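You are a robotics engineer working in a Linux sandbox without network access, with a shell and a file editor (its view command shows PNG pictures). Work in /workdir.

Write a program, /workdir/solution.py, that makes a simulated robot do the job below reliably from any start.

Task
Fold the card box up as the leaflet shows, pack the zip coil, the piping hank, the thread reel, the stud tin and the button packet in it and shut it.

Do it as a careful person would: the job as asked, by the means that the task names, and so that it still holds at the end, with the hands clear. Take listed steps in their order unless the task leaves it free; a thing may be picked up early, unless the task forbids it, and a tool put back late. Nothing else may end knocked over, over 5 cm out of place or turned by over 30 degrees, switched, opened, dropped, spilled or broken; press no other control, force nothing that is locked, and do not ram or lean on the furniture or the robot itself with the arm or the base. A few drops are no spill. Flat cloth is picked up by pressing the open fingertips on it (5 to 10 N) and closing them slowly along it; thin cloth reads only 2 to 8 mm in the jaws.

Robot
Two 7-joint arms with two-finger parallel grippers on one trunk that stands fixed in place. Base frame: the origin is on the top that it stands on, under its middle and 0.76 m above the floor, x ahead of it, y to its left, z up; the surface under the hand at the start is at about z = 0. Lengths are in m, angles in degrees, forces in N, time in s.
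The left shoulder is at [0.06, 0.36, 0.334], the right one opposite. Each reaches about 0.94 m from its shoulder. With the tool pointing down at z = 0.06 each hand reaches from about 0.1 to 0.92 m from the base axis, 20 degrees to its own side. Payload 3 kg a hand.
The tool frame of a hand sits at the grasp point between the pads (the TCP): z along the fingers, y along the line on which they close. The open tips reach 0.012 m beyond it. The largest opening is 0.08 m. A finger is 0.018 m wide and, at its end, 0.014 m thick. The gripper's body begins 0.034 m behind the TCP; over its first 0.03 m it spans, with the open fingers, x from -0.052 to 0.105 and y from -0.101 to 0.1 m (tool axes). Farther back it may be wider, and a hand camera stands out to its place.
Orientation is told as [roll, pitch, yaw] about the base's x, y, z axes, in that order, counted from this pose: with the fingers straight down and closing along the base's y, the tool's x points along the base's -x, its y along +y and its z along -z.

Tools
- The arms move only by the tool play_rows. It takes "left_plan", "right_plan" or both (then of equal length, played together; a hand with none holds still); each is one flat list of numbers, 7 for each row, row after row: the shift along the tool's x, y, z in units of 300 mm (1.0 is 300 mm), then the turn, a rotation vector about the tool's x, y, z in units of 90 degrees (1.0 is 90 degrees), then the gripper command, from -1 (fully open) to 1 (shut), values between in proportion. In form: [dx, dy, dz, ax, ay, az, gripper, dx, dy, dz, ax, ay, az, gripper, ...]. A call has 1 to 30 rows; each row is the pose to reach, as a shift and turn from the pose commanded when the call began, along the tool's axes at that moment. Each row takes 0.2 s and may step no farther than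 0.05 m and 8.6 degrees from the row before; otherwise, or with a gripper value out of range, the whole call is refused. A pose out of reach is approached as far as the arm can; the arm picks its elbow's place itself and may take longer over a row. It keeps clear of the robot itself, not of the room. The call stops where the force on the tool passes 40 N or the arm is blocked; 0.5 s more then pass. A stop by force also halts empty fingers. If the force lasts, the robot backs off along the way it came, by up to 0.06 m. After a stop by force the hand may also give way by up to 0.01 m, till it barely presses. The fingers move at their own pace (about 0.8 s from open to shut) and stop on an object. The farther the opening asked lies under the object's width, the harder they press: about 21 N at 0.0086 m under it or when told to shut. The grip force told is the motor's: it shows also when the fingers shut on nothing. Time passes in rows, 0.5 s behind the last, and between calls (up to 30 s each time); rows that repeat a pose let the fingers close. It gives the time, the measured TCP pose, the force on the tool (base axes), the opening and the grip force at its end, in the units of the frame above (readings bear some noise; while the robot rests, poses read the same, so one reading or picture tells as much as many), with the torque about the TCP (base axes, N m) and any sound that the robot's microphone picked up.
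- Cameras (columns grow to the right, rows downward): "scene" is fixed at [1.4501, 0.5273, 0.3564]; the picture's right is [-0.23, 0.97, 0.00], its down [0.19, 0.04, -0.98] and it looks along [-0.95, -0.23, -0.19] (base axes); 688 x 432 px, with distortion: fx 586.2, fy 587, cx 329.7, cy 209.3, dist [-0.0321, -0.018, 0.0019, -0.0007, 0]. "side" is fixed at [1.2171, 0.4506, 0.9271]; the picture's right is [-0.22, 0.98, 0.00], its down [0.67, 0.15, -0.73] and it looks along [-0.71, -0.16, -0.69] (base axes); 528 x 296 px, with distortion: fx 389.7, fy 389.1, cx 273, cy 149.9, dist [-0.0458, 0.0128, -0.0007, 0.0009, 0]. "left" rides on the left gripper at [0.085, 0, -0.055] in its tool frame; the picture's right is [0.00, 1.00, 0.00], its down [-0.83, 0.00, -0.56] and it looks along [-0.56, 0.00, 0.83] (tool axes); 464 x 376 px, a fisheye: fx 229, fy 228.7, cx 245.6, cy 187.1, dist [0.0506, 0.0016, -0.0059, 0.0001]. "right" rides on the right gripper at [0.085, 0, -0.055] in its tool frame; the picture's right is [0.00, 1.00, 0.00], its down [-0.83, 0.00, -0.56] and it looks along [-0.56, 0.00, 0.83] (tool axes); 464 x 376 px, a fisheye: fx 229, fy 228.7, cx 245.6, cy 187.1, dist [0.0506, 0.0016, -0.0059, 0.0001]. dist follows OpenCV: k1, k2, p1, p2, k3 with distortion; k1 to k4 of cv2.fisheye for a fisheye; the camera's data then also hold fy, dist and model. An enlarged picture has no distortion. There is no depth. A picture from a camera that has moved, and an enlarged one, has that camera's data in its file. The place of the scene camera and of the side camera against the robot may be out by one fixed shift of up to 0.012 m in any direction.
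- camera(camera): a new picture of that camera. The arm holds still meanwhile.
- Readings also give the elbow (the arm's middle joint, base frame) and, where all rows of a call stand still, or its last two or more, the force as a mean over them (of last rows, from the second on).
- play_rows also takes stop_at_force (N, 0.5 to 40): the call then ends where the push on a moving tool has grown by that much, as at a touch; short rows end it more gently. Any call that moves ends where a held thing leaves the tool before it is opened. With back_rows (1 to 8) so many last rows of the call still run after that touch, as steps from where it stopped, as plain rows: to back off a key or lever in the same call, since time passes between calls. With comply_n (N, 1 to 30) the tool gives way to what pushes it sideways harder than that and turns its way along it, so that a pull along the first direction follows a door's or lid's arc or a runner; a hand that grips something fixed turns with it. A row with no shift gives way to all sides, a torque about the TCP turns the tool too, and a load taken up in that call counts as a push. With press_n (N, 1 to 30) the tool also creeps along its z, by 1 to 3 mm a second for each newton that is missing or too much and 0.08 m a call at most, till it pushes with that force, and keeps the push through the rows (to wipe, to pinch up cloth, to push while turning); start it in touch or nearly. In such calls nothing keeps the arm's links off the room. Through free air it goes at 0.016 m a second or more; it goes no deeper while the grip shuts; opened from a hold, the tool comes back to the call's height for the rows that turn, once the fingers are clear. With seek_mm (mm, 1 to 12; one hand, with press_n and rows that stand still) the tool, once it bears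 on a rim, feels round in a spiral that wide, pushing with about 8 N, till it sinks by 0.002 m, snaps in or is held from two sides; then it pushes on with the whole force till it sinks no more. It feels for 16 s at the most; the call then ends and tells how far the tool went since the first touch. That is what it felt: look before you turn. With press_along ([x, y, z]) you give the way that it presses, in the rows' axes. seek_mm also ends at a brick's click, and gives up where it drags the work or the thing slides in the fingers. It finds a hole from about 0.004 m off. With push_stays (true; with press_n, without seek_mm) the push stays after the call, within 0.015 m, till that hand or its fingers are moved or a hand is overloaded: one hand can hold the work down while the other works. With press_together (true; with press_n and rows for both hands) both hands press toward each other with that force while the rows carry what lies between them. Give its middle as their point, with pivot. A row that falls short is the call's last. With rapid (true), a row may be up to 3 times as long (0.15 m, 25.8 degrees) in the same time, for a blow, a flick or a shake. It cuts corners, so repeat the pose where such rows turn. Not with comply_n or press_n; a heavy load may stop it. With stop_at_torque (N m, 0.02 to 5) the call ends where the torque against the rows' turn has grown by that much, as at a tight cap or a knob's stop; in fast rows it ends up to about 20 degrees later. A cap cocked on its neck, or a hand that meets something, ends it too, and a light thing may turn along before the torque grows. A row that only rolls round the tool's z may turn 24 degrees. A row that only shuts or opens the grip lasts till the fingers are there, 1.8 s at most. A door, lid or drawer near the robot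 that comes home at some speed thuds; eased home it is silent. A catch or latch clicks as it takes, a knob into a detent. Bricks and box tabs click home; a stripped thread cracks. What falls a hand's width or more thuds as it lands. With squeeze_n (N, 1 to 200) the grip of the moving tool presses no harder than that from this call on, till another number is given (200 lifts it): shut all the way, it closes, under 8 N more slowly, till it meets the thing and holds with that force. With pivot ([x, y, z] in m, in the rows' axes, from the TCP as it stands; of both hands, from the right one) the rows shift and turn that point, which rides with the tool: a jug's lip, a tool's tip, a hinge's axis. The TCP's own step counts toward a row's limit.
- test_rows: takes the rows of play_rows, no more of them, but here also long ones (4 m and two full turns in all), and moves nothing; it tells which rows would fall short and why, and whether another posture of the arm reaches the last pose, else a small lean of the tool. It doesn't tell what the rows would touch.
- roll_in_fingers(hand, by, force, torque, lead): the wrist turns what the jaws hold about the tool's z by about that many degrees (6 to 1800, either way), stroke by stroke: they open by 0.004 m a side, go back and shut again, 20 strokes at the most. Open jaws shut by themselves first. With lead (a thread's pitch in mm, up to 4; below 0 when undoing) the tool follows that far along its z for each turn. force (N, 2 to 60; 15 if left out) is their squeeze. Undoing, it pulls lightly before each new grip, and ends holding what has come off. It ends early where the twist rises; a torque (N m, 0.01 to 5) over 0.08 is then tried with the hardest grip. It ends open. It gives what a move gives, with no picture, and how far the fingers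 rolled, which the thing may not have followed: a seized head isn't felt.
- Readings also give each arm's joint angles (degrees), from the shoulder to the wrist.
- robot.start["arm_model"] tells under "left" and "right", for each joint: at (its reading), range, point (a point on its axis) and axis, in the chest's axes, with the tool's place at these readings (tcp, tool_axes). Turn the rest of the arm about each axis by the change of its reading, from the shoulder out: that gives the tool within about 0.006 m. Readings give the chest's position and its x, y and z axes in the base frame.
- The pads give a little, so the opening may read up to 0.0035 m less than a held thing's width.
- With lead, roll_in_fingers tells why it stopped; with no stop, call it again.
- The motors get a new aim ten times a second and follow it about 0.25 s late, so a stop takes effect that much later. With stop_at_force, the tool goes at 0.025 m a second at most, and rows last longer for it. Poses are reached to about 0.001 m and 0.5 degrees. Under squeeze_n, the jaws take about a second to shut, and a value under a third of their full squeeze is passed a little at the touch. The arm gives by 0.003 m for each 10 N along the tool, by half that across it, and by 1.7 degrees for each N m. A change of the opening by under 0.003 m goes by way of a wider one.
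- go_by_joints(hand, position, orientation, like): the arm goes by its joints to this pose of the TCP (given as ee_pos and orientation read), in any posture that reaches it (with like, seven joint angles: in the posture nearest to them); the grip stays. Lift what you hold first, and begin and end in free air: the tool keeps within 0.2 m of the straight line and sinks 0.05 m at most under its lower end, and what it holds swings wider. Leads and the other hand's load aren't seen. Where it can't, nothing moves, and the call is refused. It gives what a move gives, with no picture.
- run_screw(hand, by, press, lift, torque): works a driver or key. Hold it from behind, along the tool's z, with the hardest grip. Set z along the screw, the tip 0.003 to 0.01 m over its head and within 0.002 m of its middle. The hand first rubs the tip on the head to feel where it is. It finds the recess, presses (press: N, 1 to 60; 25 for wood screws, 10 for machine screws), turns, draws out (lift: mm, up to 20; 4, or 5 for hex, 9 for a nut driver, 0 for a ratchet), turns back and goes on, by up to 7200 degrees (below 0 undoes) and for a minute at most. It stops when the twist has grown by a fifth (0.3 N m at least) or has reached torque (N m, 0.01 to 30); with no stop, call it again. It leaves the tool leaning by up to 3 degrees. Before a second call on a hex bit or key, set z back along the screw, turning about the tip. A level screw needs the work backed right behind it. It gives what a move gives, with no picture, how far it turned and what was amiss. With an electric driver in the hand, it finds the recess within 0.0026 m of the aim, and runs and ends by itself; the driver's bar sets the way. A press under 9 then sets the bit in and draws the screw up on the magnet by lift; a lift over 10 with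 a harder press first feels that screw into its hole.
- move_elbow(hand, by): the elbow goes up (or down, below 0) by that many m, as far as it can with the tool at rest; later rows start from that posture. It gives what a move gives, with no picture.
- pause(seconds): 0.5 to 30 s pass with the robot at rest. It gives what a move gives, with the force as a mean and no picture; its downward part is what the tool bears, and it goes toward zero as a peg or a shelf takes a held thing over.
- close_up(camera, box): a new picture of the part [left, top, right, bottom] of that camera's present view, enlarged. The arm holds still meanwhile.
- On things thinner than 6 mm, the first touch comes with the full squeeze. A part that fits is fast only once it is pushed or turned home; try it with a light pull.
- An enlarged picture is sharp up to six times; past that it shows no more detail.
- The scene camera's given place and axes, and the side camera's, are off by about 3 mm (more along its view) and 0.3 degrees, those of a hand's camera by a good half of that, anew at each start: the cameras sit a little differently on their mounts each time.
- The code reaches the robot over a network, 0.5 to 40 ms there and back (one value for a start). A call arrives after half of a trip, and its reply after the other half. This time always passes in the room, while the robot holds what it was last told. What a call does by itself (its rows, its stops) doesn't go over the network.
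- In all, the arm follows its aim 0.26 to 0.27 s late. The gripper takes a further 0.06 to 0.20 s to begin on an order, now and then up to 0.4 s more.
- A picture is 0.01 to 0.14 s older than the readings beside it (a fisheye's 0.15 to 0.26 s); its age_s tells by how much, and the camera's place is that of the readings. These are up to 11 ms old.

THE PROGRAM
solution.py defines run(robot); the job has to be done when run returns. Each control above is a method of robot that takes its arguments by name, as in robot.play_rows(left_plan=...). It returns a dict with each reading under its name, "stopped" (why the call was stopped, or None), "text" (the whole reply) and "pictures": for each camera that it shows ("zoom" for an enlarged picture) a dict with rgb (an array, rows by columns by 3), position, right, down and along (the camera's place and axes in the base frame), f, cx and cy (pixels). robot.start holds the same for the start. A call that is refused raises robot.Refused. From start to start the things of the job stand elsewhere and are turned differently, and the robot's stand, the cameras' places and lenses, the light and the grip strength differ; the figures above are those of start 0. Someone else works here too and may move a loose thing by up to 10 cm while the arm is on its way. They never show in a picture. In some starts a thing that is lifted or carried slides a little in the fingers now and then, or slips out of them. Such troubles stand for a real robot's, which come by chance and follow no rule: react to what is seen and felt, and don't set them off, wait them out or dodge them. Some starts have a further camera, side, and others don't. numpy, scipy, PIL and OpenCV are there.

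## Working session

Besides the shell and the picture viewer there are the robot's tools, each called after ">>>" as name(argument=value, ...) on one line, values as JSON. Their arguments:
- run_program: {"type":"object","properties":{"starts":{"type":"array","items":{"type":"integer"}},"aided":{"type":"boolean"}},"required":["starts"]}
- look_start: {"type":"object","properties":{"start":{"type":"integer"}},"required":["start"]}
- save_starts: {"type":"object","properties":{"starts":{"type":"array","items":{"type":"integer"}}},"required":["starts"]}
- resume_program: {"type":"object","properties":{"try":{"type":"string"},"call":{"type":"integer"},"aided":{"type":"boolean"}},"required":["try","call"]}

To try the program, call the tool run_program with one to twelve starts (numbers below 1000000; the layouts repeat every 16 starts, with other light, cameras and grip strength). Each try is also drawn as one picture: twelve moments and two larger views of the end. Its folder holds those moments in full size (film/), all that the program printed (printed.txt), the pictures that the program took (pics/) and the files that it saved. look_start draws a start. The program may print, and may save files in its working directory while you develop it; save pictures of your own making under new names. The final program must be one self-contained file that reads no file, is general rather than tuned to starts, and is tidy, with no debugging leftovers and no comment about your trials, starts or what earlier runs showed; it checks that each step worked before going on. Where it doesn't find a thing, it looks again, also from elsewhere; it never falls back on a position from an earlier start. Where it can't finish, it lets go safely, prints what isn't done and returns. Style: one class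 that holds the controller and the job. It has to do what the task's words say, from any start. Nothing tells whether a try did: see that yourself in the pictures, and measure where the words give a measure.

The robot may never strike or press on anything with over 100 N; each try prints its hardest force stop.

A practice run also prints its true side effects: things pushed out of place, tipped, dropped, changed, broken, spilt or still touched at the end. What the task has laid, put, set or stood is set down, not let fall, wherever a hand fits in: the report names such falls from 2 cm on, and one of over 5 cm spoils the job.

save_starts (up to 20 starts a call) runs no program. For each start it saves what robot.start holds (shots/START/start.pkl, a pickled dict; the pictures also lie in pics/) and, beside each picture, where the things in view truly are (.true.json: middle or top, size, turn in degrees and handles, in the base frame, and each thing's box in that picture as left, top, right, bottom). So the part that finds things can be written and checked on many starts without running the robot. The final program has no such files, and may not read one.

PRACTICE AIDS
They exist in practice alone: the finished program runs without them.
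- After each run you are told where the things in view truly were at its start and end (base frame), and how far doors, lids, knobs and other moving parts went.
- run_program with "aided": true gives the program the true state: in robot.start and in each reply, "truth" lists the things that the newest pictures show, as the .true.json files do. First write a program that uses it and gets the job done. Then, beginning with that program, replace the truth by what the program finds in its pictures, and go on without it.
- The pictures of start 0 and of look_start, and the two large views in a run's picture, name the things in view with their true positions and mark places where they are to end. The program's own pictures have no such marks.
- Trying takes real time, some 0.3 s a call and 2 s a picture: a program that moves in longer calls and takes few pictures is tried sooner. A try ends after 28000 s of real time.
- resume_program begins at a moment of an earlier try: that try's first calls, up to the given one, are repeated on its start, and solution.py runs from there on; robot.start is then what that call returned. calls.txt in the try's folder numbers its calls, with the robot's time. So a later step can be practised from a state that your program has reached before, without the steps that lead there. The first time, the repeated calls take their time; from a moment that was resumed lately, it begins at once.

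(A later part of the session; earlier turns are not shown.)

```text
truly, at the end (base frame, m): card box middle [0.29, 0.115, 0.002], turned -90.0 degrees; zip coil middle [0.25, 0.157, 0.016], turned 55.0 degrees; card box inside top [0.292, 0.115, 0.003], turned -90.0 degrees; piping hank middle [0.329, 0.159, 0.015], turned 91.0 degrees; thread reel middle [0.289, 0.1, 0.017], turned 12.0 degrees; stud tin middle [0.247, 0.067, 0.014], turned 8.0 degrees; button packet middle [0.34, 0.073, 0.015], turned 91.0 degrees; card box lid flap middle [0.377, 0.115, 0.212], turned to 64.6 degrees (shut 90.0, open 0.0); card box lid middle [0.404, 0.115, 0.123], turned to 45.2 degrees (shut 90.0, open 0.0); card box left lid wing middle [0.383, 0.213, 0.125], turned to 88.1 degrees (shut 90.0, open 0.0); card box right lid wing middle [0.384, 0.017, 0.125], turned to 88.3 degrees (shut 90.0, open 0.0); card box wall top middle [0.207, 0.114, 0.055], turned to 81.3 degrees (shut 90.0, open 0.0); card box inner wall middle [0.21, 0.114, 0.03], turned to 97.8 degrees (shut 90.0, open 0.0); card box front wall middle [0.203, 0.114, 0.028], turned to 89.5 degrees (shut 90.0, open 0.0); card box left side middle [0.29, 0.216, 0.028], turned to 90.1 degrees (shut 90.0, open 0.0); card box right side middle [0.291, 0.013, 0.028], turned to 89.7 degrees (shut 90.0, open 0.0)
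truly, parts that move: iron heat dial turns from 0 (shut) to 270 (open) degrees: 0 at the start, 0 to 0 on the way, 0 at the end; swivel cord sleeve turns from 0 (shut) to 360 (open) degrees: 0 at the start, 0 to 0 on the way, 0 at the end; card box left front ear turns from 90 (shut) to 0 (open) degrees: -0 at the start, -61.6 to 149.7 on the way, 89.6 at the end; card box right front ear turns from 90 (shut) to 0 (open) degrees: -0 at the start, -49.2 to 149.8 on the way, 89.6 at the end; card box inner wall turns from 90 (shut) to 0 (open) degrees: -0 at the start, -0.8 to 111.2 on the way, 97.8 at the end; card box left side turns from 90 (shut) to 0 (open) degrees: 0 at the start, 0 to 158.3 on the way, 90.1 at the end; card box left back ear turns from 90 (shut) to 0 (open) degrees: 0 at the start, -69.5 to 172 on the way, 91.8 at the end; card box back wall turns from 90 (shut) to 0 (open) degrees: -0 at the start, -2.6 to 90.8 on the way, 49.6 at the end
RuntimeError("it didn't manage to shut")

start 20: the program ran to its end; ended at 1028 s after 680 calls; force stops 1, the hardest at 40 N; side effects: kit box on the floor; kit cord on the floor; kit buttons on the floor; picture: runs/072_start20/film.png
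truly, at the start (base frame, m): card box middle [0.279, 0.179, 0.002], turned 112.0 degrees; zip coil middle [0.6, 0.366, 0.017], turned -175.0 degrees; card box inside top [0.278, 0.178, 0.003], turned 112.0 degrees; piping hank middle [0.607, 0.276, 0.016], turned -175.0 degrees; thread reel middle [0.527, 0.32, 0.018], turned -175.0 degrees; stud tin middle [0.538, 0.211, 0.015], turned -175.0 degrees; button packet middle [0.615, 0.182, 0.016], turned -175.0 degrees; leaflet middle [0.391, -0.145, 0.133], turned 172.0 degrees; card box left front ear middle [0.432, 0.103, 0.002], turned to -0.0 degrees (shut 90.0, open 0.0); card box right front ear middle [0.335, 0.34, 0.002], turned to -0.0 degrees (shut 90.0, open 0.0); card box left side middle [0.328, 0.06, 0.002], turned to 0.0 degrees (shut 90.0, open 0.0); card box right side middle [0.231, 0.297, 0.002], turned to 0.0 degrees (shut 90.0, open 0.0); card box inner wall middle [0.439, 0.245, 0.002], turned to -0.0 degrees (shut 90.0, open 0.0); card box wall top middle [0.412, 0.233, 0.002], turned to -0.0 degrees (shut 90.0, open 0.0); card box front wall middle [0.384, 0.222, 0.002], turned to -0.0 degrees (shut 90.0, open 0.0); notions tray middle [0.571, 0.274, 0.006], turned -175.0 degrees
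truly, at the end (base frame, m): card box middle [0.234, 0.462, -0.758], turned 116.0 degrees; zip coil middle [0.585, 0.354, 0.017], turned -178.0 degrees; card box inside top [0.232, 0.461, -0.757], turned 116.0 degrees; piping hank middle [0.541, 0.673, -0.734], turned -28.0 degrees; thread reel middle [0.217, 0.359, -0.738], turned -153.0 degrees; stud tin middle [0.235, 0.426, -0.746], turned 176.0 degrees; button packet middle [0.33, 0.682, -0.748], turned -110.0 degrees; notions tray middle [0.606, 0.265, 0.006], turned -175.0 degrees
truly, parts that move: card box left front ear turns from 90 (shut) to 0 (open) degrees: -0 at the start, -71.5 to 149.6 on the way, 89.6 at the end; card box right front ear turns from 90 (shut) to 0 (open) degrees: -0 at the start, -65.2 to 150.2 on the way, 89.6 at the end; card box left side turns from 90 (shut) to 0 (open) degrees: 0 at the start, 0 to 159 on the way, 89.6 at the end; card box right side turns from 90 (shut) to 0 (open) degrees: 0 at the start, 0 to 159.7 on the way, 90.4 at the end; card box inner wall turns from 90 (shut) to 0 (open) degrees: -0 at the start, -1.1 to 109 on the way, 97.1 at the end; card box wall top turns from 90 (shut) to 0 (open) degrees: -0 at the start, -0.3 to 97.5 on the way, 82.1 at the end; card box front wall turns from 90 (shut) to 0 (open) degrees: -0 at the start, -3.8 to 91.3 on the way, 89.5 at the end; card box back wall turns from 90 (shut) to 0 (open) degrees: -0 at the start, -1.9 to 91.1 on the way, 62.2 at the end
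RuntimeError("it didn't manage to shut")

start 21: the program ran to its end; ended at 502 s after 314 calls; force stops 1, the hardest at 41 N; side effects: none; picture: runs/072_start21/film.png
truly, at the start (base frame, m): card box middle [0.252, 0.215, 0.002], turned 62.0 degrees; zip coil middle [0.52, 0.127, 0.017], turned 2.0 degrees; card box inside top [0.25, 0.216, 0.003], turned 62.0 degrees; piping hank middle [0.517, 0.217, 0.016], turned 2.0 degrees; thread reel middle [0.594, 0.169, 0.018], turned 2.0 degrees; stud tin middle [0.589, 0.279, 0.015], turned 2.0 degrees; button packet middle [0.513, 0.312, 0.016], turned 2.0 degrees; card box inner wall middle [0.405, 0.136, 0.002], turned to -0.0 degrees (shut 90.0, open 0.0); leaflet middle [0.313, -0.113, 0.133], turned 166.0 degrees; notions tray middle [0.553, 0.218, 0.006], turned 2.0 degrees; card box wall top middle [0.379, 0.149, 0.002], turned to -0.0 degrees (shut 90.0, open 0.0); card box front wall middle [0.352, 0.163, 0.002], turned to -0.0 degrees (shut 90.0, open 0.0); card box left front ear middle [0.292, 0.05, 0.002], turned to -0.0 degrees (shut 90.0, open 0.0); iron heat dial middle [0.92, -0.035, 0.087], turned to 0.0 degrees (shut 0.0, open 270.0); card box right front ear middle [0.411, 0.277, 0.002], turned to -0.0 degrees (shut 90.0, open 0.0); iron middle [0.92, -0.02, 0.084], turned -90.0 degrees
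truly, at the end (base frame, m): card box middle [0.346, 0.312, 0.002], turned -12.0 degrees; zip coil middle [0.52, 0.127, 0.017], turned 2.0 degrees; card box inside top [0.347, 0.313, 0.003], turned -12.0 degrees; piping hank middle [0.517, 0.217, 0.016], turned 2.0 degrees; thread reel middle [0.594, 0.169, 0.018], turned 2.0 degrees; stud tin middle [0.589, 0.279, 0.015], turned 2.0 degrees; button packet middle [0.513, 0.312, 0.016], turned 2.0 degrees; card box wall top middle [0.329, 0.23, 0.055], turned to 82.4 degrees (shut 90.0, open 0.0); card box inner wall middle [0.33, 0.234, 0.029], turned to 96.7 degrees (shut 90.0, open 0.0); card box front wall middle [0.328, 0.227, 0.028], turned to 89.5 degrees (shut 90.0, open 0.0); card box right back ear middle [0.434, 0.376, 0.028], turned to 94.4 degrees (shut 90.0, open 0.0); card box left front ear middle [0.258, 0.245, 0.028], turned to 89.6 degrees (shut 90.0, open 0.0); card box right front ear middle [0.4, 0.215, 0.028], turned to 89.6 degrees (shut 90.0, open 0.0); card box back wall middle [0.37, 0.422, 0.002], turned to -0.0 degrees (shut 90.0, open 0.0); card box right side middle [0.446, 0.29, 0.028], turned to 89.7 degrees (shut 90.0, open 0.0); card box left side middle [0.247, 0.333, 0.028], turned to 89.9 degrees (shut 90.0, open 0.0)
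truly, parts that move: card box inner wall turns from 90 (shut) to 0 (open) degrees: -0 at the start, -1.1 to 111.2 on the way, 96.7 at the end; card box wall top turns from 90 (shut) to 0 (open) degrees: -0 at the start, -0.2 to 97.1 on the way, 82.4 at the end; card box front wall turns from 90 (shut) to 0 (open) degrees: -0 at the start, -0.8 to 91.5 on the way, 89.5 at the end; card box left front ear turns from 90 (shut) to 0 (open) degrees: -0 at the start, -63.7 to 149.5 on the way, 89.6 at the end; iron heat dial turns from 0 (shut) to 270 (open) degrees: 0 at the start, 0 to 0 on the way, 0 at the end; card box right front ear turns from 90 (shut) to 0 (open) degrees: -0 at the start, -46.2 to 150 on the way, 89.6 at the end; card box left side turns from 90 (shut) to 0 (open) degrees: 0 at the start, 0 to 158.9 on the way, 89.9 at the end; card box left back ear turns from 90 (shut) to 0 (open) degrees: 0 at the start, -71.1 to 172 on the way, 94.3 at the end
RuntimeError('no place was found at which both hands reach the box')

start 23: the program ran to its end; ended at 890 s after 599 calls; force stops 2, the hardest at 40 N; side effects: kit zip on the floor; kit thread on the floor; kit cord on the floor; kit studs on the floor; kit buttons on the floor; picture: runs/072_start23/film.png
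truly, at the start (base frame, m): card box middle [0.264, 0.222, 0.002], turned 107.0 degrees; zip coil middle [0.663, 0.121, 0.017], turned 29.0 degrees; card box inside top [0.263, 0.222, 0.003], turned 107.0 degrees; piping hank middle [0.62, 0.2, 0.016], turned 29.0 degrees; thread reel middle [0.71, 0.193, 0.018], turned 29.0 degrees; stud tin middle [0.655, 0.288, 0.015], turned 29.0 degrees; button packet middle [0.573, 0.283, 0.016], turned 29.0 degrees; leaflet middle [0.324, -0.156, 0.133], turned 174.0 degrees; card box left front ear middle [0.41, 0.133, 0.002], turned to -0.0 degrees (shut 90.0, open 0.0); card box left side middle [0.302, 0.1, 0.002], turned to 0.0 degrees (shut 90.0, open 0.0); card box right front ear middle [0.334, 0.378, 0.002], turned to -0.0 degrees (shut 90.0, open 0.0); notions tray middle [0.651, 0.217, 0.006], turned 29.0 degrees; card box wall top middle [0.401, 0.265, 0.002], turned to -0.0 degrees (shut 90.0, open 0.0); card box inner wall middle [0.429, 0.273, 0.002], turned to -0.0 degrees (shut 90.0, open 0.0); card box front wall middle [0.373, 0.256, 0.002], turned to -0.0 degrees (shut 90.0, open 0.0); card box left back ear middle [0.195, 0.067, 0.002], turned to 0.0 degrees (shut 90.0, open 0.0)
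truly, at the end (base frame, m): card box middle [0.54, 0.611, -0.68], turned -144.0 degrees; zip coil middle [0.517, 0.72, -0.736], turned 167.0 degrees; card box inside top [0.539, 0.613, -0.681], turned -144.0 degrees; piping hank middle [0.463, 0.701, -0.748], turned 35.0 degrees; thread reel middle [0.539, 0.677, -0.741], turned 71.0 degrees; stud tin middle [0.622, 0.621, -0.737], turned 25.0 degrees; button packet middle [0.406, 0.704, -0.735], turned -146.0 degrees; notions tray middle [0.651, 0.217, 0.006], turned 29.0 degrees
truly, parts that move: card box left front ear turns from 90 (shut) to 0 (open) degrees: -0 at the start, -61.4 to 147.7 on the way, 89.6 at the end; card box left side turns from 90 (shut) to 0 (open) degrees: 0 at the start, 0 to 158.2 on the way, 90 at the end; card box right front ear turns from 90 (shut) to 0 (open) degrees: -0 at the start, -73.8 to 149.4 on the way, 89.6 at the end; card box wall top turns from 90 (shut) to 0 (open) degrees: -0 at the start, -0.3 to 98.1 on the way, 85.4 at the end; card box inner wall turns from 90 (shut) to 0 (open) degrees: -0 at the start, -0.1 to 109.4 on the way, 93.8 at the end; card box front wall turns from 90 (shut) to 0 (open) degrees: -0 at the start, -3.3 to 90.5 on the way, 89.5 at the end; card box left back ear turns from 90 (shut) to 0 (open) degrees: 0 at the start, -69.1 to 172 on the way, 94 at the end; card box back wall turns from 90 (shut) to 0 (open) degrees: -0 at the start, -4.3 to 91.1 on the way, 84.4 at the end
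RuntimeError("it didn't manage to shut")

start 24: the program ran to its end; ended at 975 s after 632 calls; force stops 2, the hardest at 42 N; side effects: kit tray was pushed out of place; picture: runs/072_start24/film.png
truly, at the start (base frame, m): card box middle [0.26, 0.236, 0.002], turned 60.0 degrees; zip coil middle [0.584, 0.345, 0.017], turned -175.0 degrees; card box inside top [0.259, 0.236, 0.003], turned 60.0 degrees; piping hank middle [0.592, 0.256, 0.016], turned -175.0 degrees; thread reel middle [0.512, 0.298, 0.018], turned -175.0 degrees; stud tin middle [0.524, 0.189, 0.015], turned -175.0 degrees; button packet middle [0.601, 0.161, 0.016], turned -175.0 degrees; card box right side middle [0.324, 0.347, 0.002], turned to 0.0 degrees (shut 90.0, open 0.0); card box right front ear middle [0.421, 0.291, 0.002], turned to -0.0 degrees (shut 90.0, open 0.0); card box right back ear middle [0.226, 0.402, 0.002], turned to 0.0 degrees (shut 90.0, open 0.0); notions tray middle [0.557, 0.252, 0.006], turned -174.0 degrees; card box inner wall middle [0.411, 0.151, 0.002], turned to -0.0 degrees (shut 90.0, open 0.0); card box wall top middle [0.385, 0.165, 0.002], turned to -0.0 degrees (shut 90.0, open 0.0); card box right lid wing middle [0.123, 0.449, 0.002], turned to 0.0 degrees (shut 90.0, open 0.0); card box front wall middle [0.359, 0.18, 0.002], turned to -0.0 degrees (shut 90.0, open 0.0); card box back wall middle [0.162, 0.291, 0.002], turned to -0.0 degrees (shut 90.0, open 0.0)
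truly, at the end (base frame, m): card box middle [0.341, 0.25, 0.002], turned -5.0 degrees; zip coil middle [0.288, 0.22, 0.016], turned 53.0 degrees; card box inside top [0.341, 0.252, 0.003], turned -5.0 degrees; piping hank middle [0.298, 0.278, 0.015], turned -4.0 degrees; thread reel middle [0.351, 0.251, 0.017], turned 119.0 degrees; stud tin middle [0.376, 0.207, 0.014], turned 74.0 degrees; button packet middle [0.388, 0.284, 0.015], turned -10.0 degrees; card box wall top middle [0.333, 0.167, 0.055], turned to 82.3 degrees (shut 90.0, open 0.0); card box inner wall middle [0.334, 0.171, 0.029], turned to 96.9 degrees (shut 90.0, open 0.0); card box front wall middle [0.333, 0.164, 0.028], turned to 89.5 degrees (shut 90.0, open 0.0); card box left side middle [0.24, 0.26, 0.028], turned to 89.6 degrees (shut 90.0, open 0.0); card box right side middle [0.442, 0.24, 0.028], turned to 90.6 degrees (shut 90.0, open 0.0); card box left back ear middle [0.277, 0.337, 0.028], turned to 94.6 degrees (shut 90.0, open 0.0); card box right back ear middle [0.421, 0.324, 0.028], turned to 94.6 degrees (shut 90.0, open 0.0); card box left front ear middle [0.261, 0.174, 0.028], turned to 89.6 degrees (shut 90.0, open 0.0); card box right front ear middle [0.405, 0.16, 0.028], turned to 89.6 degrees (shut 90.0, open 0.0)
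truly, parts that move: card box right side turns from 90 (shut) to 0 (open) degrees: 0 at the start, 0 to 158.4 on the way, 90.6 at the end; card box right front ear turns from 90 (shut) to 0 (open) degrees: -0 at the start, -67.2 to 149.1 on the way, 89.6 at the end; card box right back ear turns from 90 (shut) to 0 (open) degrees: 0 at the start, -69.6 to 172 on the way, 94.6 at the end; card box inner wall turns from 90 (shut) to 0 (open) degrees: -0 at the start, -1 to 110 on the way, 96.9 at the end; card box wall top turns from 90 (shut) to 0 (open) degrees: -0 at the start, -0.1 to 89.2 on the way, 82.3 at the end; card box right lid wing turns from 90 (shut) to 0 (open) degrees: 0 at the start, 0 to 172 on the way, 93.1 at the end; card box front wall turns from 90 (shut) to 0 (open) degrees: -0 at the start, -2.8 to 90.5 on the way, 89.5 at the end; card box back wall turns from 90 (shut) to 0 (open) degrees: -0 at the start, -3.1 to 68.3 on the way, 43.7 at the end
RuntimeError("it didn't manage to shut")

start 25: the program ran to its end; ended at 1027 s after 687 calls; force stops 3, the hardest at 41 N; side effects: none; picture: runs/072_start25/film.png
truly, at the start (base frame, m): card box middle [0.23, 0.189, 0.002], turned 89.0 degrees; zip coil middle [0.608, 0.345, 0.017], turned 177.0 degrees; card box inside top [0.228, 0.189, 0.003], turned 89.0 degrees; piping hank middle [0.604, 0.255, 0.016], turned 177.0 degrees; thread reel middle [0.53, 0.308, 0.018], turned 177.0 degrees; stud tin middle [0.527, 0.198, 0.015], turned 177.0 degrees; button packet middle [0.599, 0.16, 0.016], turned 177.0 degrees; leaflet middle [0.377, -0.113, 0.133], turned -165.0 degrees; notions tray middle [0.568, 0.257, 0.006], turned 177.0 degrees; card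 box inner wall middle [0.403, 0.188, 0.002], turned to -0.0 degrees (shut 90.0, open 0.0); card box left front ear middle [0.341, 0.06, 0.002], turned to -0.0 degrees (shut 90.0, open 0.0); card box wall top middle [0.373, 0.188, 0.002], turned to -0.0 degrees (shut 90.0, open 0.0); card box right front ear middle [0.344, 0.316, 0.002], turned to -0.0 degrees (shut 90.0, open 0.0); card box front wall middle [0.343, 0.188, 0.002], turned to -0.0 degrees (shut 90.0, open 0.0); iron heat dial middle [0.92, -0.035, 0.087], turned to 0.0 degrees (shut 0.0, open 270.0); card box right side middle [0.231, 0.317, 0.002], turned to 0.0 degrees (shut 90.0, open 0.0)
truly, at the end (base frame, m): card box middle [0.302, 0.145, 0.002], turned -90.0 degrees; zip coil middle [0.262, 0.188, 0.016], turned -92.0 degrees; card box inside top [0.304, 0.145, 0.003], turned -90.0 degrees; piping hank middle [0.342, 0.189, 0.015], turned -90.0 degrees; thread reel middle [0.305, 0.134, 0.017], turned 27.0 degrees; stud tin middle [0.264, 0.1, 0.014], turned -46.0 degrees; button packet middle [0.353, 0.102, 0.015], turned -90.0 degrees; card box lid flap middle [0.395, 0.145, 0.213], turned to 63.6 degrees (shut 90.0, open 0.0); card box lid middle [0.42, 0.145, 0.123], turned to 44.5 degrees (shut 90.0, open 0.0); card box left lid wing middle [0.398, 0.242, 0.125], turned to 91.3 degrees (shut 90.0, open 0.0); card box right lid wing middle [0.399, 0.049, 0.125], turned to 91.8 degrees (shut 90.0, open 0.0); card box wall top middle [0.219, 0.144, 0.055], turned to 81.2 degrees (shut 90.0, open 0.0); card box inner wall middle [0.223, 0.144, 0.03], turned to 97.9 degrees (shut 90.0, open 0.0); card box front wall middle [0.216, 0.144, 0.028], turned to 89.5 degrees (shut 90.0, open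 0.0); card box left side middle [0.302, 0.246, 0.028], turned to 90.3 degrees (shut 90.0, open 0.0); card box right side middle [0.303, 0.043, 0.028], turned to 89.9 degrees (shut 90.0, open 0.0)
truly, parts that move: card box inner wall turns from 90 (shut) to 0 (open) degrees: -0 at the start, -0.6 to 111.9 on the way, 97.9 at the end; card box left front ear turns from 90 (shut) to 0 (open) degrees: -0 at the start, -78.1 to 149.9 on the way, 89.6 at the end; card box wall top turns from 90 (shut) to 0 (open) degrees: -0 at the start, -0.3 to 97.3 on the way, 81.2 at the end; card box right front ear turns from 90 (shut) to 0 (open) degrees: -0 at the start, -62.9 to 149 on the way, 89.6 at the end; card box front wall turns from 90 (shut) to 0 (open) degrees: -0 at the start, -5.4 to 90.6 on the way, 89.5 at the end; iron heat dial turns from 0 (shut) to 270 (open) degrees: 0 at the start, 0 to 0 on the way, 0 at the end; card box right side turns from 90 (shut) to 0 (open) degrees: 0 at the start, 0 to 157.4 on the way, 89.9 at the end; card box left side turns from 90 (shut) to 0 (open) degrees: 0 at the start, 0 to 161.1 on the way, 90.3 at the end
RuntimeError("it didn't manage to shut")

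start 26: the program ran to its end; ended at 439 s after 287 calls; force stops 1, the hardest at 53 N; side effects: none; picture: runs/072_start26/film.png
truly, at the start (base frame, m): card box middle [0.253, 0.182, 0.002], turned 54.0 degrees; zip coil middle [0.577, 0.309, 0.017], turned -173.0 degrees; card box inside top [0.251, 0.183, 0.003], turned 54.0 degrees; piping hank middle [0.588, 0.22, 0.016], turned -173.0 degrees; thread reel middle [0.507, 0.26, 0.018], turned -173.0 degrees; stud tin middle [0.522, 0.151, 0.015], turned -173.0 degrees; button packet middle [0.6, 0.125, 0.016], turned -173.0 degrees; leaflet middle [0.398, -0.11, 0.133], turned -175.0 degrees; card box inner wall middle [0.392, 0.081, 0.002], turned to -0.0 degrees (shut 90.0, open 0.0); notions tray middle [0.552, 0.215, 0.006], turned -173.0 degrees; card box wall top middle [0.369, 0.098, 0.002], turned to -0.0 degrees (shut 90.0, open 0.0); iron heat dial middle [0.92, -0.035, 0.087], turned to 0.0 degrees (shut 0.0, open 270.0); card box right side middle [0.328, 0.286, 0.002], turned to 0.0 degrees (shut 90.0, open 0.0); card box right back ear middle [0.236, 0.351, 0.002], turned to 0.0 degrees (shut 90.0, open 0.0); swivel cord sleeve middle [0.92, -0.158, 0.094], turned to 0.0 degrees (shut 0.0, open 360.0); card box front wall middle [0.344, 0.115, 0.002], turned to -0.0 degrees (shut 90.0, open 0.0)
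truly, at the end (base frame, m): card box middle [0.264, 0.344, 0.004], turned 64.0 degrees; zip coil middle [0.594, 0.301, 0.017], turned -176.0 degrees; card box inside top [0.263, 0.345, 0.005], turned 64.0 degrees; piping hank middle [0.6, 0.211, 0.016], turned -177.0 degrees; thread reel middle [0.521, 0.257, 0.018], turned -176.0 degrees; stud tin middle [0.53, 0.147, 0.015], turned -177.0 degrees; button packet middle [0.605, 0.117, 0.016], turned -177.0 degrees; card box left side middle [0.218, 0.251, 0.031], turned to 84.9 degrees (shut 90.0, open 0.0); card box left front ear middle [0.311, 0.237, 0.035], turned to 76.2 degrees (shut 90.0, open 0.0); card box left back ear middle [0.158, 0.313, 0.031], turned to 94.8 degrees (shut 90.0, open 0.0); card box front wall middle [0.366, 0.294, 0.008], turned to 1.7 degrees (shut 90.0, open 0.0); card box wall top middle [0.393, 0.281, 0.009], turned to 1.0 degrees (shut 90.0, open 0.0); card box back wall middle [0.163, 0.394, 0.002], turned to 1.0 degrees (shut 90.0, open 0.0); card box right front ear middle [0.378, 0.372, 0.035], turned to 76.0 degrees (shut 90.0, open 0.0); card box inner wall middle [0.419, 0.268, 0.012], turned to 0.9 degrees (shut 90.0, open 0.0); card box right side middle [0.31, 0.437, 0.031], turned to 85.7 degrees (shut 90.0, open 0.0)
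truly, parts that move: card box inner wall turns from 90 (shut) to 0 (open) degrees: -0 at the start, -0 to 0.9 on the way, 0.9 at the end; card box wall top turns from 90 (shut) to 0 (open) degrees: -0 at the start, -0 to 1.2 on the way, 1 at the end; iron heat dial turns from 0 (shut) to 270 (open) degrees: 0 at the start, 0 to 0 on the way, 0 at the end; card box right side turns from 90 (shut) to 0 (open) degrees: 0 at the start, 0 to 159.4 on the way, 85.7 at the end; card box right back ear turns from 90 (shut) to 0 (open) degrees: 0 at the start, -72.7 to 92 on the way, 49.1 at the end; swivel cord sleeve turns from 0 (shut) to 360 (open) degrees: 0 at the start, 0 to 0 on the way, 0 at the end; card box front wall turns from 90 (shut) to 0 (open) degrees: -0 at the start, -0.1 to 1.8 on the way, 1.7 at the end; card box left front ear turns from 90 (shut) to 0 (open) degrees: -0 at the start, -78.6 to 149.6 on the way, 76.2 at the end
RuntimeError('no place was found at which both hands reach the box')

start 27: the program ran to its end; ended at 939 s after 621 calls; force stops 0; side effects: none; picture: runs/072_start27/film.png
truly, at the start (base frame, m): card box middle [0.243, 0.34, 0.002], turned 90.0 degrees; zip coil middle [0.742, 0.274, 0.017], turned 152.0 degrees; card box inside top [0.241, 0.34, 0.003], turned 90.0 degrees; piping hank middle [0.7, 0.195, 0.016], turned 152.0 degrees; thread reel middle [0.656, 0.275, 0.018], turned 152.0 degrees; stud tin middle [0.606, 0.177, 0.015], turned 152.0 degrees; button packet middle [0.655, 0.112, 0.016], turned 152.0 degrees; card box right front ear middle [0.355, 0.468, 0.002], turned to -0.0 degrees (shut 90.0, open 0.0); notions tray middle [0.668, 0.212, 0.006], turned 152.0 degrees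; card box right side middle [0.243, 0.468, 0.002], turned to 0.0 degrees (shut 90.0, open 0.0); card box inner wall middle [0.415, 0.34, 0.002], turned to -0.0 degrees (shut 90.0, open 0.0); card box wall top middle [0.386, 0.34, 0.002], turned to -0.0 degrees (shut 90.0, open 0.0); card box front wall middle [0.356, 0.34, 0.002], turned to -0.0 degrees (shut 90.0, open 0.0); leaflet middle [0.277, 0.01, 0.133], turned -180.0 degrees; iron heat dial middle [0.92, 0.065, 0.087], turned to 0.0 degrees (shut 0.0, open 270.0); card box left front ear middle [0.355, 0.212, 0.002], turned to -0.0 degrees (shut 90.0, open 0.0)
truly, at the end (base frame, m): card box middle [0.454, 0.364, 0.002], turned -30.0 degrees; zip coil middle [0.398, 0.352, 0.016], turned -179.0 degrees; card box inside top [0.455, 0.365, 0.003], turned -30.0 degrees; piping hank middle [0.437, 0.419, 0.015], turned 149.0 degrees; thread reel middle [0.466, 0.358, 0.017], turned -118.0 degrees; stud tin middle [0.472, 0.308, 0.014], turned 121.0 degrees; button packet middle [0.515, 0.386, 0.015], turned 149.0 degrees; card box lid flap middle [0.502, 0.446, 0.214], turned to 63.8 degrees (shut 90.0, open 0.0); card box lid middle [0.513, 0.466, 0.123], turned to 42.7 degrees (shut 90.0, open 0.0); card box left lid wing middle [0.418, 0.497, 0.126], turned to 88.5 degrees (shut 90.0, open 0.0); card box right lid wing middle [0.587, 0.399, 0.126], turned to 87.8 degrees (shut 90.0, open 0.0); card box wall top middle [0.412, 0.291, 0.055], turned to 82.2 degrees (shut 90.0, open 0.0); card box inner wall middle [0.414, 0.295, 0.029], turned to 97.0 degrees (shut 90.0, open 0.0); card box front wall middle [0.41, 0.288, 0.028], turned to 89.5 degrees (shut 90.0, open 0.0); card box left side middle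 [0.366, 0.414, 0.028], turned to 90.3 degrees (shut 90.0, open 0.0); card box right side middle [0.542, 0.313, 0.028], turned to 89.9 degrees (shut 90.0, open 0.0)
truly, parts that move: card box right front ear turns from 90 (shut) to 0 (open) degrees: -0 at the start, -62.3 to 149.1 on the way, 89.6 at the end; card box right side turns from 90 (shut) to 0 (open) degrees: 0 at the start, 0 to 158.5 on the way, 89.9 at the end; card box inner wall turns from 90 (shut) to 0 (open) degrees: -0 at the start, -1.2 to 110.6 on the way, 97 at the end; card box wall top turns from 90 (shut) to 0 (open) degrees: -0 at the start, -0.2 to 97.5 on the way, 82.2 at the end; card box front wall turns from 90 (shut) to 0 (open) degrees: -0 at the start, -2.4 to 90.5 on the way, 89.5 at the end; iron heat dial turns from 0 (shut) to 270 (open) degrees: 0 at the start, 0 to 0 on the way, 0 at the end; card box left front ear turns from 90 (shut) to 0 (open) degrees: -0 at the start, -74.2 to 149.8 on the way, 89.6 at the end; swivel cord sleeve turns from 0 (shut) to 360 (open) degrees: 0 at the start, 0 to 0 on the way, 0 at the end
RuntimeError("it didn't manage to shut")

start 29: the program ran to its end; ended at 979 s after 630 calls; force stops 1, the hardest at 40 N; side effects: kit zip on the floor; kit thread on the floor; kit cord on the floor; kit studs on the floor; kit buttons on the floor; picture: runs/072_start29/film.png
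truly, at the start (base frame, m): card box middle [0.302, 0.236, 0.002], turned 93.0 degrees; zip coil middle [0.623, 0.38, 0.017], turned -142.0 degrees; card box inside top [0.3, 0.236, 0.003], turned 93.0 degrees; piping hank middle [0.678, 0.309, 0.016], turned -142.0 degrees; thread reel middle [0.588, 0.302, 0.018], turned -142.0 degrees; stud tin middle [0.657, 0.217, 0.015], turned -142.0 degrees; button packet middle [0.737, 0.234, 0.016], turned -142.0 degrees; card box right front ear middle [0.408, 0.37, 0.002], turned to -0.0 degrees (shut 90.0, open 0.0); leaflet middle [0.381, -0.038, 0.133], turned -167.0 degrees; card box right side middle [0.295, 0.364, 0.002], turned to 0.0 degrees (shut 90.0, open 0.0); card box left front ear middle [0.421, 0.114, 0.002], turned to -0.0 degrees (shut 90.0, open 0.0); card box inner wall middle [0.474, 0.245, 0.002], turned to -0.0 degrees (shut 90.0, open 0.0); card box wall top middle [0.445, 0.244, 0.002], turned to -0.0 degrees (shut 90.0, open 0.0); notions tray middle [0.65, 0.287, 0.006], turned -142.0 degrees; card box front wall middle [0.415, 0.242, 0.002], turned to -0.0 degrees (shut 90.0, open 0.0); card box right back ear middle [0.183, 0.358, 0.002], turned to 0.0 degrees (shut 90.0, open 0.0)
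truly, at the end (base frame, m): card box middle [0.469, 0.792, -0.665], turned -165.0 degrees; zip coil middle [0.373, 0.866, -0.747], turned -156.0 degrees; card box inside top [0.468, 0.795, -0.666], turned -165.0 degrees; piping hank middle [0.449, 0.802, -0.748], turned -122.0 degrees; thread reel middle [-0.224, 0.932, -0.741], turned 76.0 degrees; stud tin middle [0.413, 0.763, -0.735], turned 77.0 degrees; button packet middle [0.39, 0.813, -0.74], turned -97.0 degrees; notions tray middle [0.65, 0.287, 0.006], turned -142.0 degrees; leaflet middle [0.381, -0.038, 0.133], turned -167.0 degrees
truly, parts that move: card box right front ear turns from 90 (shut) to 0 (open) degrees: -0 at the start, -62.3 to 148.9 on the way, 90 at the end; card box right side turns from 90 (shut) to 0 (open) degrees: 0 at the start, 0 to 159 on the way, 89.9 at the end; card box left front ear turns from 90 (shut) to 0 (open) degrees: -0 at the start, -73.5 to 149.4 on the way, 90 at the end; card box inner wall turns from 90 (shut) to 0 (open) degrees: -0 at the start, -0 to 109.5 on the way, 97.2 at the end; card box wall top turns from 90 (shut) to 0 (open) degrees: -0 at the start, -0.3 to 97.9 on the way, 82 at the end; card box front wall turns from 90 (shut) to 0 (open) degrees: -0 at the start, -0.5 to 90.5 on the way, 90.5 at the end; card box right back ear turns from 90 (shut) to 0 (open) degrees: 0 at the start, -71.5 to 172 on the way, 105.1 at the end; card box left side turns from 90 (shut) to 0 (open) degrees: 0 at the start, 0 to 160.9 on the way, 90.3 at the end
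RuntimeError("it didn't manage to shut")
```

```bash
cd /workdir; for s in 16 17 19 25 27; do echo "== $s"; sed -n '/^shut/,$p' runs/072_start$s/out.txt | grep -v "^  File\|^    \+[~^a-z]\|Traceback" | sed 's/FW:[0-9]* WT:[0-9]* IW:[0-9]*//; s/[LR]S:[0-9]* //g; s/[LR]FE:[0-9]* //g' | cut -c1-190; done
```

```text
== 16
shut
  slide [ 0.331  0.34  96.   ] -> [  0.3     0.115 180.   ] room 0.010 cpu=96
   at [  0.298   0.115 180.   ]
  left works, clear 0.012 [ 0.  0. 90.] hold [0.152 0.    0.026] [ 0.  0. 90.]
   peak F [-0.4  0.5 -1.2] H [0.9 0.3 0.6] w 0.0794  lid:5 tuck:58 LW:86 RW:89 BW:53 [  0.298   0.115 180.   ]
   peak F [-1.5  0.9  1.3] H [ 0.6 -0.9  0.2] w 0.0794  BW:84 lid:8 LBE:94 RBE:93 [  0.298   0.115 180.   ]
   peak F [-2.2 -0.9  1.3] H [2.2 0.6 0.2] w 0.0793  BW:91 lid:39 LBE:94 RBE:93 [  0.298   0.115 180.   ]
   peak F [-2.9 -0.1 11.2] H [-0.7  0.3  0.7] w 0.0799  BW:91 lid:39 LBE:94 RBE:93 [  0.261   0.115 180.   ]
   peak F [-12.6  -0.2   7.8] H [19.5  2.5 13.9] w 0.0787  BW:91 lid:39 LBE:98 RBE:98 [  0.266   0.116 180.   ]
STOP stopped in row 6 (left hand): the force on the tool passed its limit at 42 
   t=1060 cpu=97  BW:80 lid:26 tuck:58 LW:86 LBE:95 RW:89 RBE:94 [  0.235   0.115 181.   ]
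   t=1080 cpu=107  BW:80 lid:26 tuck:58 LW:86 LBE:95 RW:89 RBE:94 [  0.235   0.116 181.   ]
RuntimeError: it didn't manage to shut
== 17
shut
  slide [ 0.347  0.401 60.   ] -> [ 0.375  0.46  54.   ] room 0.019 cpu=103
   at [ 0.376  0.46  55.   ]
  right works, clear 0.012 [ 0.  0. 90.] hold [0.152 0.    0.026] [  0.   0. -90.]
   peak F [-0.7 -0.5 -1. ] H [ 0.5 -1.  -0.6] w 0.0799  BW:53 lid:6 tuck:58 RW:88 [ 0.376  0.458 55.   ]
   peak F [-0.2  0.6  0.6] H [ 1.  -0.   1.1] w 0.0797  BW:85 lid:8 LBE:94 RBE:94 [ 0.377  0.459 55.   ]
   peak F [-32.8  -6.7  15.1] H [12.9  0.2 -3.7] w 0.0767  BW:91 lid:21 LBE:103 RBE:103 [ 0.38   0.466 55.   ]
   peak F [-0.7  0.5  3.2] H [-0.5  0.  -0.5] w 0.0799  BW:91 lid:42 LBE:103 RW:88 RBE:103 [ 0.395  0.493 59.   ]
   peak F [-11.9   0.7   6.6] H [14.   0.   1.6] w 0.0781  BW:91 lid:49 LBE:105 RBE:104 [ 0.39   0.478 60.   ]
   peak F [-25.9   0.4  22.4] H [21.7 -0.4 -1.5] w 0.076  BW:91 lid:50 LBE:114 RBE:114 [ 0.391  0.481 60.   ]
   tuck [-15.2 -21.   22.4] [12.8 17.5 -1.5]
STOP stopped in row 7 (right hand): the force on the tool changed by as much as 
   peak F [-4.4 -1.7  8.3] H [ 3.4 -0.8 -1.9] w 0.0791  BW:91 lid:66 LBE:96 RW:88 RBE:96 [ 0.397  0.498 62.   ]
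   rest 0.013239162241029598 heard: click, click
   peak F [-0.6  0.9  1.5] H [-0.2  0.2 -0.4] w 0.0799  BW:81 lid:56 LBE:94 RW:88 RBE:94 [ 0.397  0.498 62.   ]
   peak F [-4.3  0.4  6.7] H [16.7  3.4 12.2] w 0.08  BW:91 lid:48 LBE:94 RBE:94 [ 0.39   0.482 64.   ]
   peak F [-25.8   0.   26.1] H [23.1  1.4  5.5] w 0.0763  BW:91 lid:47 LBE:114 RBE:114 [ 0.39   0.484 63.   ]
   tuck [-14.8 -21.1  26.1] [12.1 19.7  5.5]
STOP stopped in row 6 (right hand): the force on the tool changed by as much as 
   peak F [-3.9 -1.3  9. ] H [ 3.2  0.7 -0.9] w 0.0796  BW:91 lid:62 LBE:94 RW:88 RBE:94 [ 0.395  0.505 65.   ]
   rest 0.011339162241029599 heard: click, click
   peak F [ 0.5 -0.2  0. ] H [-0.2  0.5  0. ] w 0.0799 BW:40 lid:27 tuck:5 LW:69 LBE:94 RW:87 RBE:94 [ 0.525  0.549 99.   ]
!! heard: thud, thud, thud
   peak F [-0.8 -0.1 -0.1] H [ 0.4  0.1 -0.5] w 0.0799  BW:37 lid:20 tuck:58 LW:89 LBE:94 RW:88 RBE:94 [  0.531   0.549 104.   ]
   peak F [-0.9  0.6 -0.1] H [-0.2  0.8  0.5] w 0.0799  BW:37 lid:20 tuck:58 LW:89 LBE:94 RW:88 RBE:94 [  0.531   0.549 104.   ]
   tuck [-1.  -0.4 -0.1] [-0.8  0.3  0.5]
STOP stopped in row 7 (right hand): the arm was blocked (forearm on something ou
STOP stopped in row 4 (right hand): the arm was blocked (forearm on something ou
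   t=1070 cpu=104  BW:37 lid:20 tuck:58 LW:89 LBE:94 RW:88 RBE:94 [  0.531   0.549 104.   ]
   t=1083 cpu=104  BW:37 lid:20 tuck:58 LW:89 LBE:94 RW:88 RBE:94 [  0.531   0.549 104.   ]
RuntimeError: it didn't manage to shut
== 19
shut
  slide [ 0.346  0.323 66.   ] -> [  0.315   0.115 180.   ] room 0.010 cpu=85
   at [  0.315   0.115 180.   ]
  left works, clear 0.011 [ 0.  0. 90.] hold [0.152 0.    0.026] [ 0.  0. 90.]
   peak F [-0.9 -0.1  0. ] H [ 0.   0.  -0.5] w 0.0799  lid:6 tuck:57 LW:88 BW:53 [  0.316   0.115 180.   ]
   peak F [-1.9  0.6  0.3] H [1.1 0.5 0.3] w 0.0798  BW:84 lid:8 LBE:94 RBE:95 [  0.316   0.115 180.   ]
   peak F [-1.3 -0.4  3.4] H [ 2.1 -0.4 -0.1] w 0.0797  BW:91 lid:40 LBE:94 RBE:95 [  0.315   0.115 180.   ]
   peak F [-0.2  0.2  1.8] H [-0.2  0.2 -0.8] w 0.0795  BW:91 lid:49 LW:88 LBE:94 RW:88 RBE:95 [  0.285   0.114 180.   ]
   peak F [-10.3  -0.2   0.4] H [12.2  0.5  2.1] w 0.0785  BW:91 lid:48 LBE:98 RBE:98 [  0.289   0.114 180.   ]
   peak F [-9.8 -1.7 23.1] H [11.2 -0.6 -2.5] w 0.0797  BW:91 lid:56 LBE:100 RBE:100 [  0.291   0.114 180.   ]
   tuck [ 9.8  1.7 23.1] [-11.2   0.6  -2.5]
   peak F [-0.7  0.7  9.4] H [0.2 0.5 0.5] w 0.0796  BW:91 lid:85 tuck:45 LW:88 LBE:96 RBE:96 [  0.29    0.115 180.   ]
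   rest 0.0028391622410296052 heard: click, click
   peak F [-1.1 -0.1 -0.8] H [-0.4  0.3  0.9] w 0.0795  BW:88 lid:77 tuck:64 LW:88 LBE:95 RBE:96 [  0.29    0.115 180.   ]
   t=977 cpu=86  BW:82 lid:58 tuck:65 LW:88 LBE:93 RW:88 RBE:92 [  0.29    0.115 180.   ]
   t=1008 cpu=89  BW:50 lid:45 tuck:65 LW:88 LBE:93 RW:88 RBE:92 [  0.29    0.115 180.   ]
RuntimeError: it didn't manage to shut
== 25
shut
  slide [ 0.358  0.128 18.   ] -> [  0.33    0.145 180.   ] room 0.010 cpu=87
   at [ 0.346  0.162 28.   ]
   at [  0.329   0.146 180.   ]
  left works, clear 0.008 [ 0.  0. 90.] hold [0.152 0.    0.026] [  0.   0. -90.]
   peak F [ 0.8  0.3 -0.8] H [0.5 0.4 0.3] w 0.0798  lid:6 tuck:59 LW:91 BW:53 [  0.331   0.146 180.   ]
   peak F [-0.5 -0.9  0.7] H [ 0.2 -0.6 -0.4] w 0.0797  BW:86 lid:8 LBE:94 RBE:93 [  0.331   0.146 180.   ]
   peak F [-2.3  0.7  0.3] H [ 2.7 -0.4  0.3] w 0.0797  BW:91 lid:41 LBE:94 RBE:93 [  0.329   0.145 180.   ]
   peak F [ 0.8 -0.6  3.1] H [-0.1  0.1 -0.7] w 0.0798  BW:91 lid:48 LW:91 LBE:94 RBE:93 [  0.296   0.144 180.   ]
   peak F [-11.1  -0.8   1.5] H [14.7  0.8  3.2] w 0.0786  BW:91 lid:46 LBE:97 RBE:96 [  0.301   0.145 180.   ]
   peak F [-8.8  0.3  9.6] H [ 8.9  0.7 -1.4] w 0.0792  BW:91 lid:62 LBE:99 RBE:100 [  0.304   0.145 180.   ]
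   tuck [ 8.8 -0.3  9.6] [-8.9 -0.7 -1.4]
   peak F [ 0.9 -1.2  9.8] H [-0.3 -0.7  1. ] w 0.0801  BW:91 lid:86 tuck:42 LW:91 LBE:94 RBE:93 [  0.302   0.145 180.   ]
   rest 0.002139162241029599 heard: click, click
   peak F [-0.5  1.5  0.7] H [ 0.8 -0.4 -0.6] w 0.0801  BW:88 lid:78 tuck:62 LW:91 LBE:94 RBE:93 [  0.302   0.145 180.   ]
   t=1009 cpu=88  BW:82 lid:59 tuck:64 LW:91 LBE:92 RW:92 RBE:90 [  0.302   0.145 180.   ]
   t=1027 cpu=89  BW:48 lid:44 tuck:64 LW:91 LBE:92 RW:92 RBE:90 [  0.302   0.145 180.   ]
RuntimeError: it didn't manage to shut
== 27
shut
  slide [   0.467    0.389 -114.   ] -> [   0.465    0.385 -120.   ] room 0.028 cpu=67
   at [   0.465    0.385 -120.   ]
  left works, clear 0.017 [ 0.  0. 90.] hold [0.152 0.    0.026] [ 0.  0. 90.]
   peak F [-0.3  0.1 -0.7] H [0.4 1.4 0.3] w 0.0801  lid:6 tuck:58 LW:88 RW:88 BW:54 [   0.466    0.386 -120.   ]
   peak F [-1.5  0.   1.3] H [ 1.1  0.3 -1. ] w 0.0801  BW:85 lid:9 LBE:96 RBE:94 [   0.466    0.385 -120.   ]
   peak F [-1.  -1.6  0.2] H [2.4 0.3 0. ] w 0.0801  BW:91 lid:40 LBE:96 RBE:95 [   0.465    0.385 -120.   ]
   peak F [-1.2 -0.3  1.8] H [-0.4  0.1  0.1] w 0.0801  BW:91 lid:48 LW:88 LBE:96 RBE:95 [   0.449    0.357 -120.   ]
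   peak F [-9.  -0.1  1.4] H [12.2  0.1  3.3] w 0.0792  BW:91 lid:49 LBE:99 RBE:100 [   0.453    0.364 -120.   ]
   peak F [-10.7  -4.7  20. ] H [10.1 -0.4 -2.9] w 0.0796  BW:91 lid:56 LBE:99 RBE:100 [   0.454    0.365 -120.   ]
   tuck [ 1.3 11.6 20. ] [-5.4 -8.6 -2.9]
   peak F [-1.1 -1.5  9.1] H [0.6 0.7 0.5] w 0.0799  BW:91 lid:85 tuck:48 LW:88 LBE:96 RW:88 RBE:96 [   0.454    0.363 -120.   ]
   rest 0.0033391622410296057 heard: click, click
   peak F [-0.5  0.2 -0.3] H [0.2 0.4 0.6] w 0.0799  BW:89 lid:76 tuck:63 LW:88 LBE:96 RBE:95 [   0.454    0.364 -120.   ]
   t=923 cpu=68  BW:82 lid:59 tuck:64 LW:88 LBE:95 RW:88 RBE:93 [   0.454    0.364 -120.   ]
   t=938 cpu=68  BW:50 lid:43 tuck:64 LW:88 LBE:95 RW:88 RBE:93 [   0.454    0.364 -120.   ]
RuntimeError: it didn't manage to shut
```

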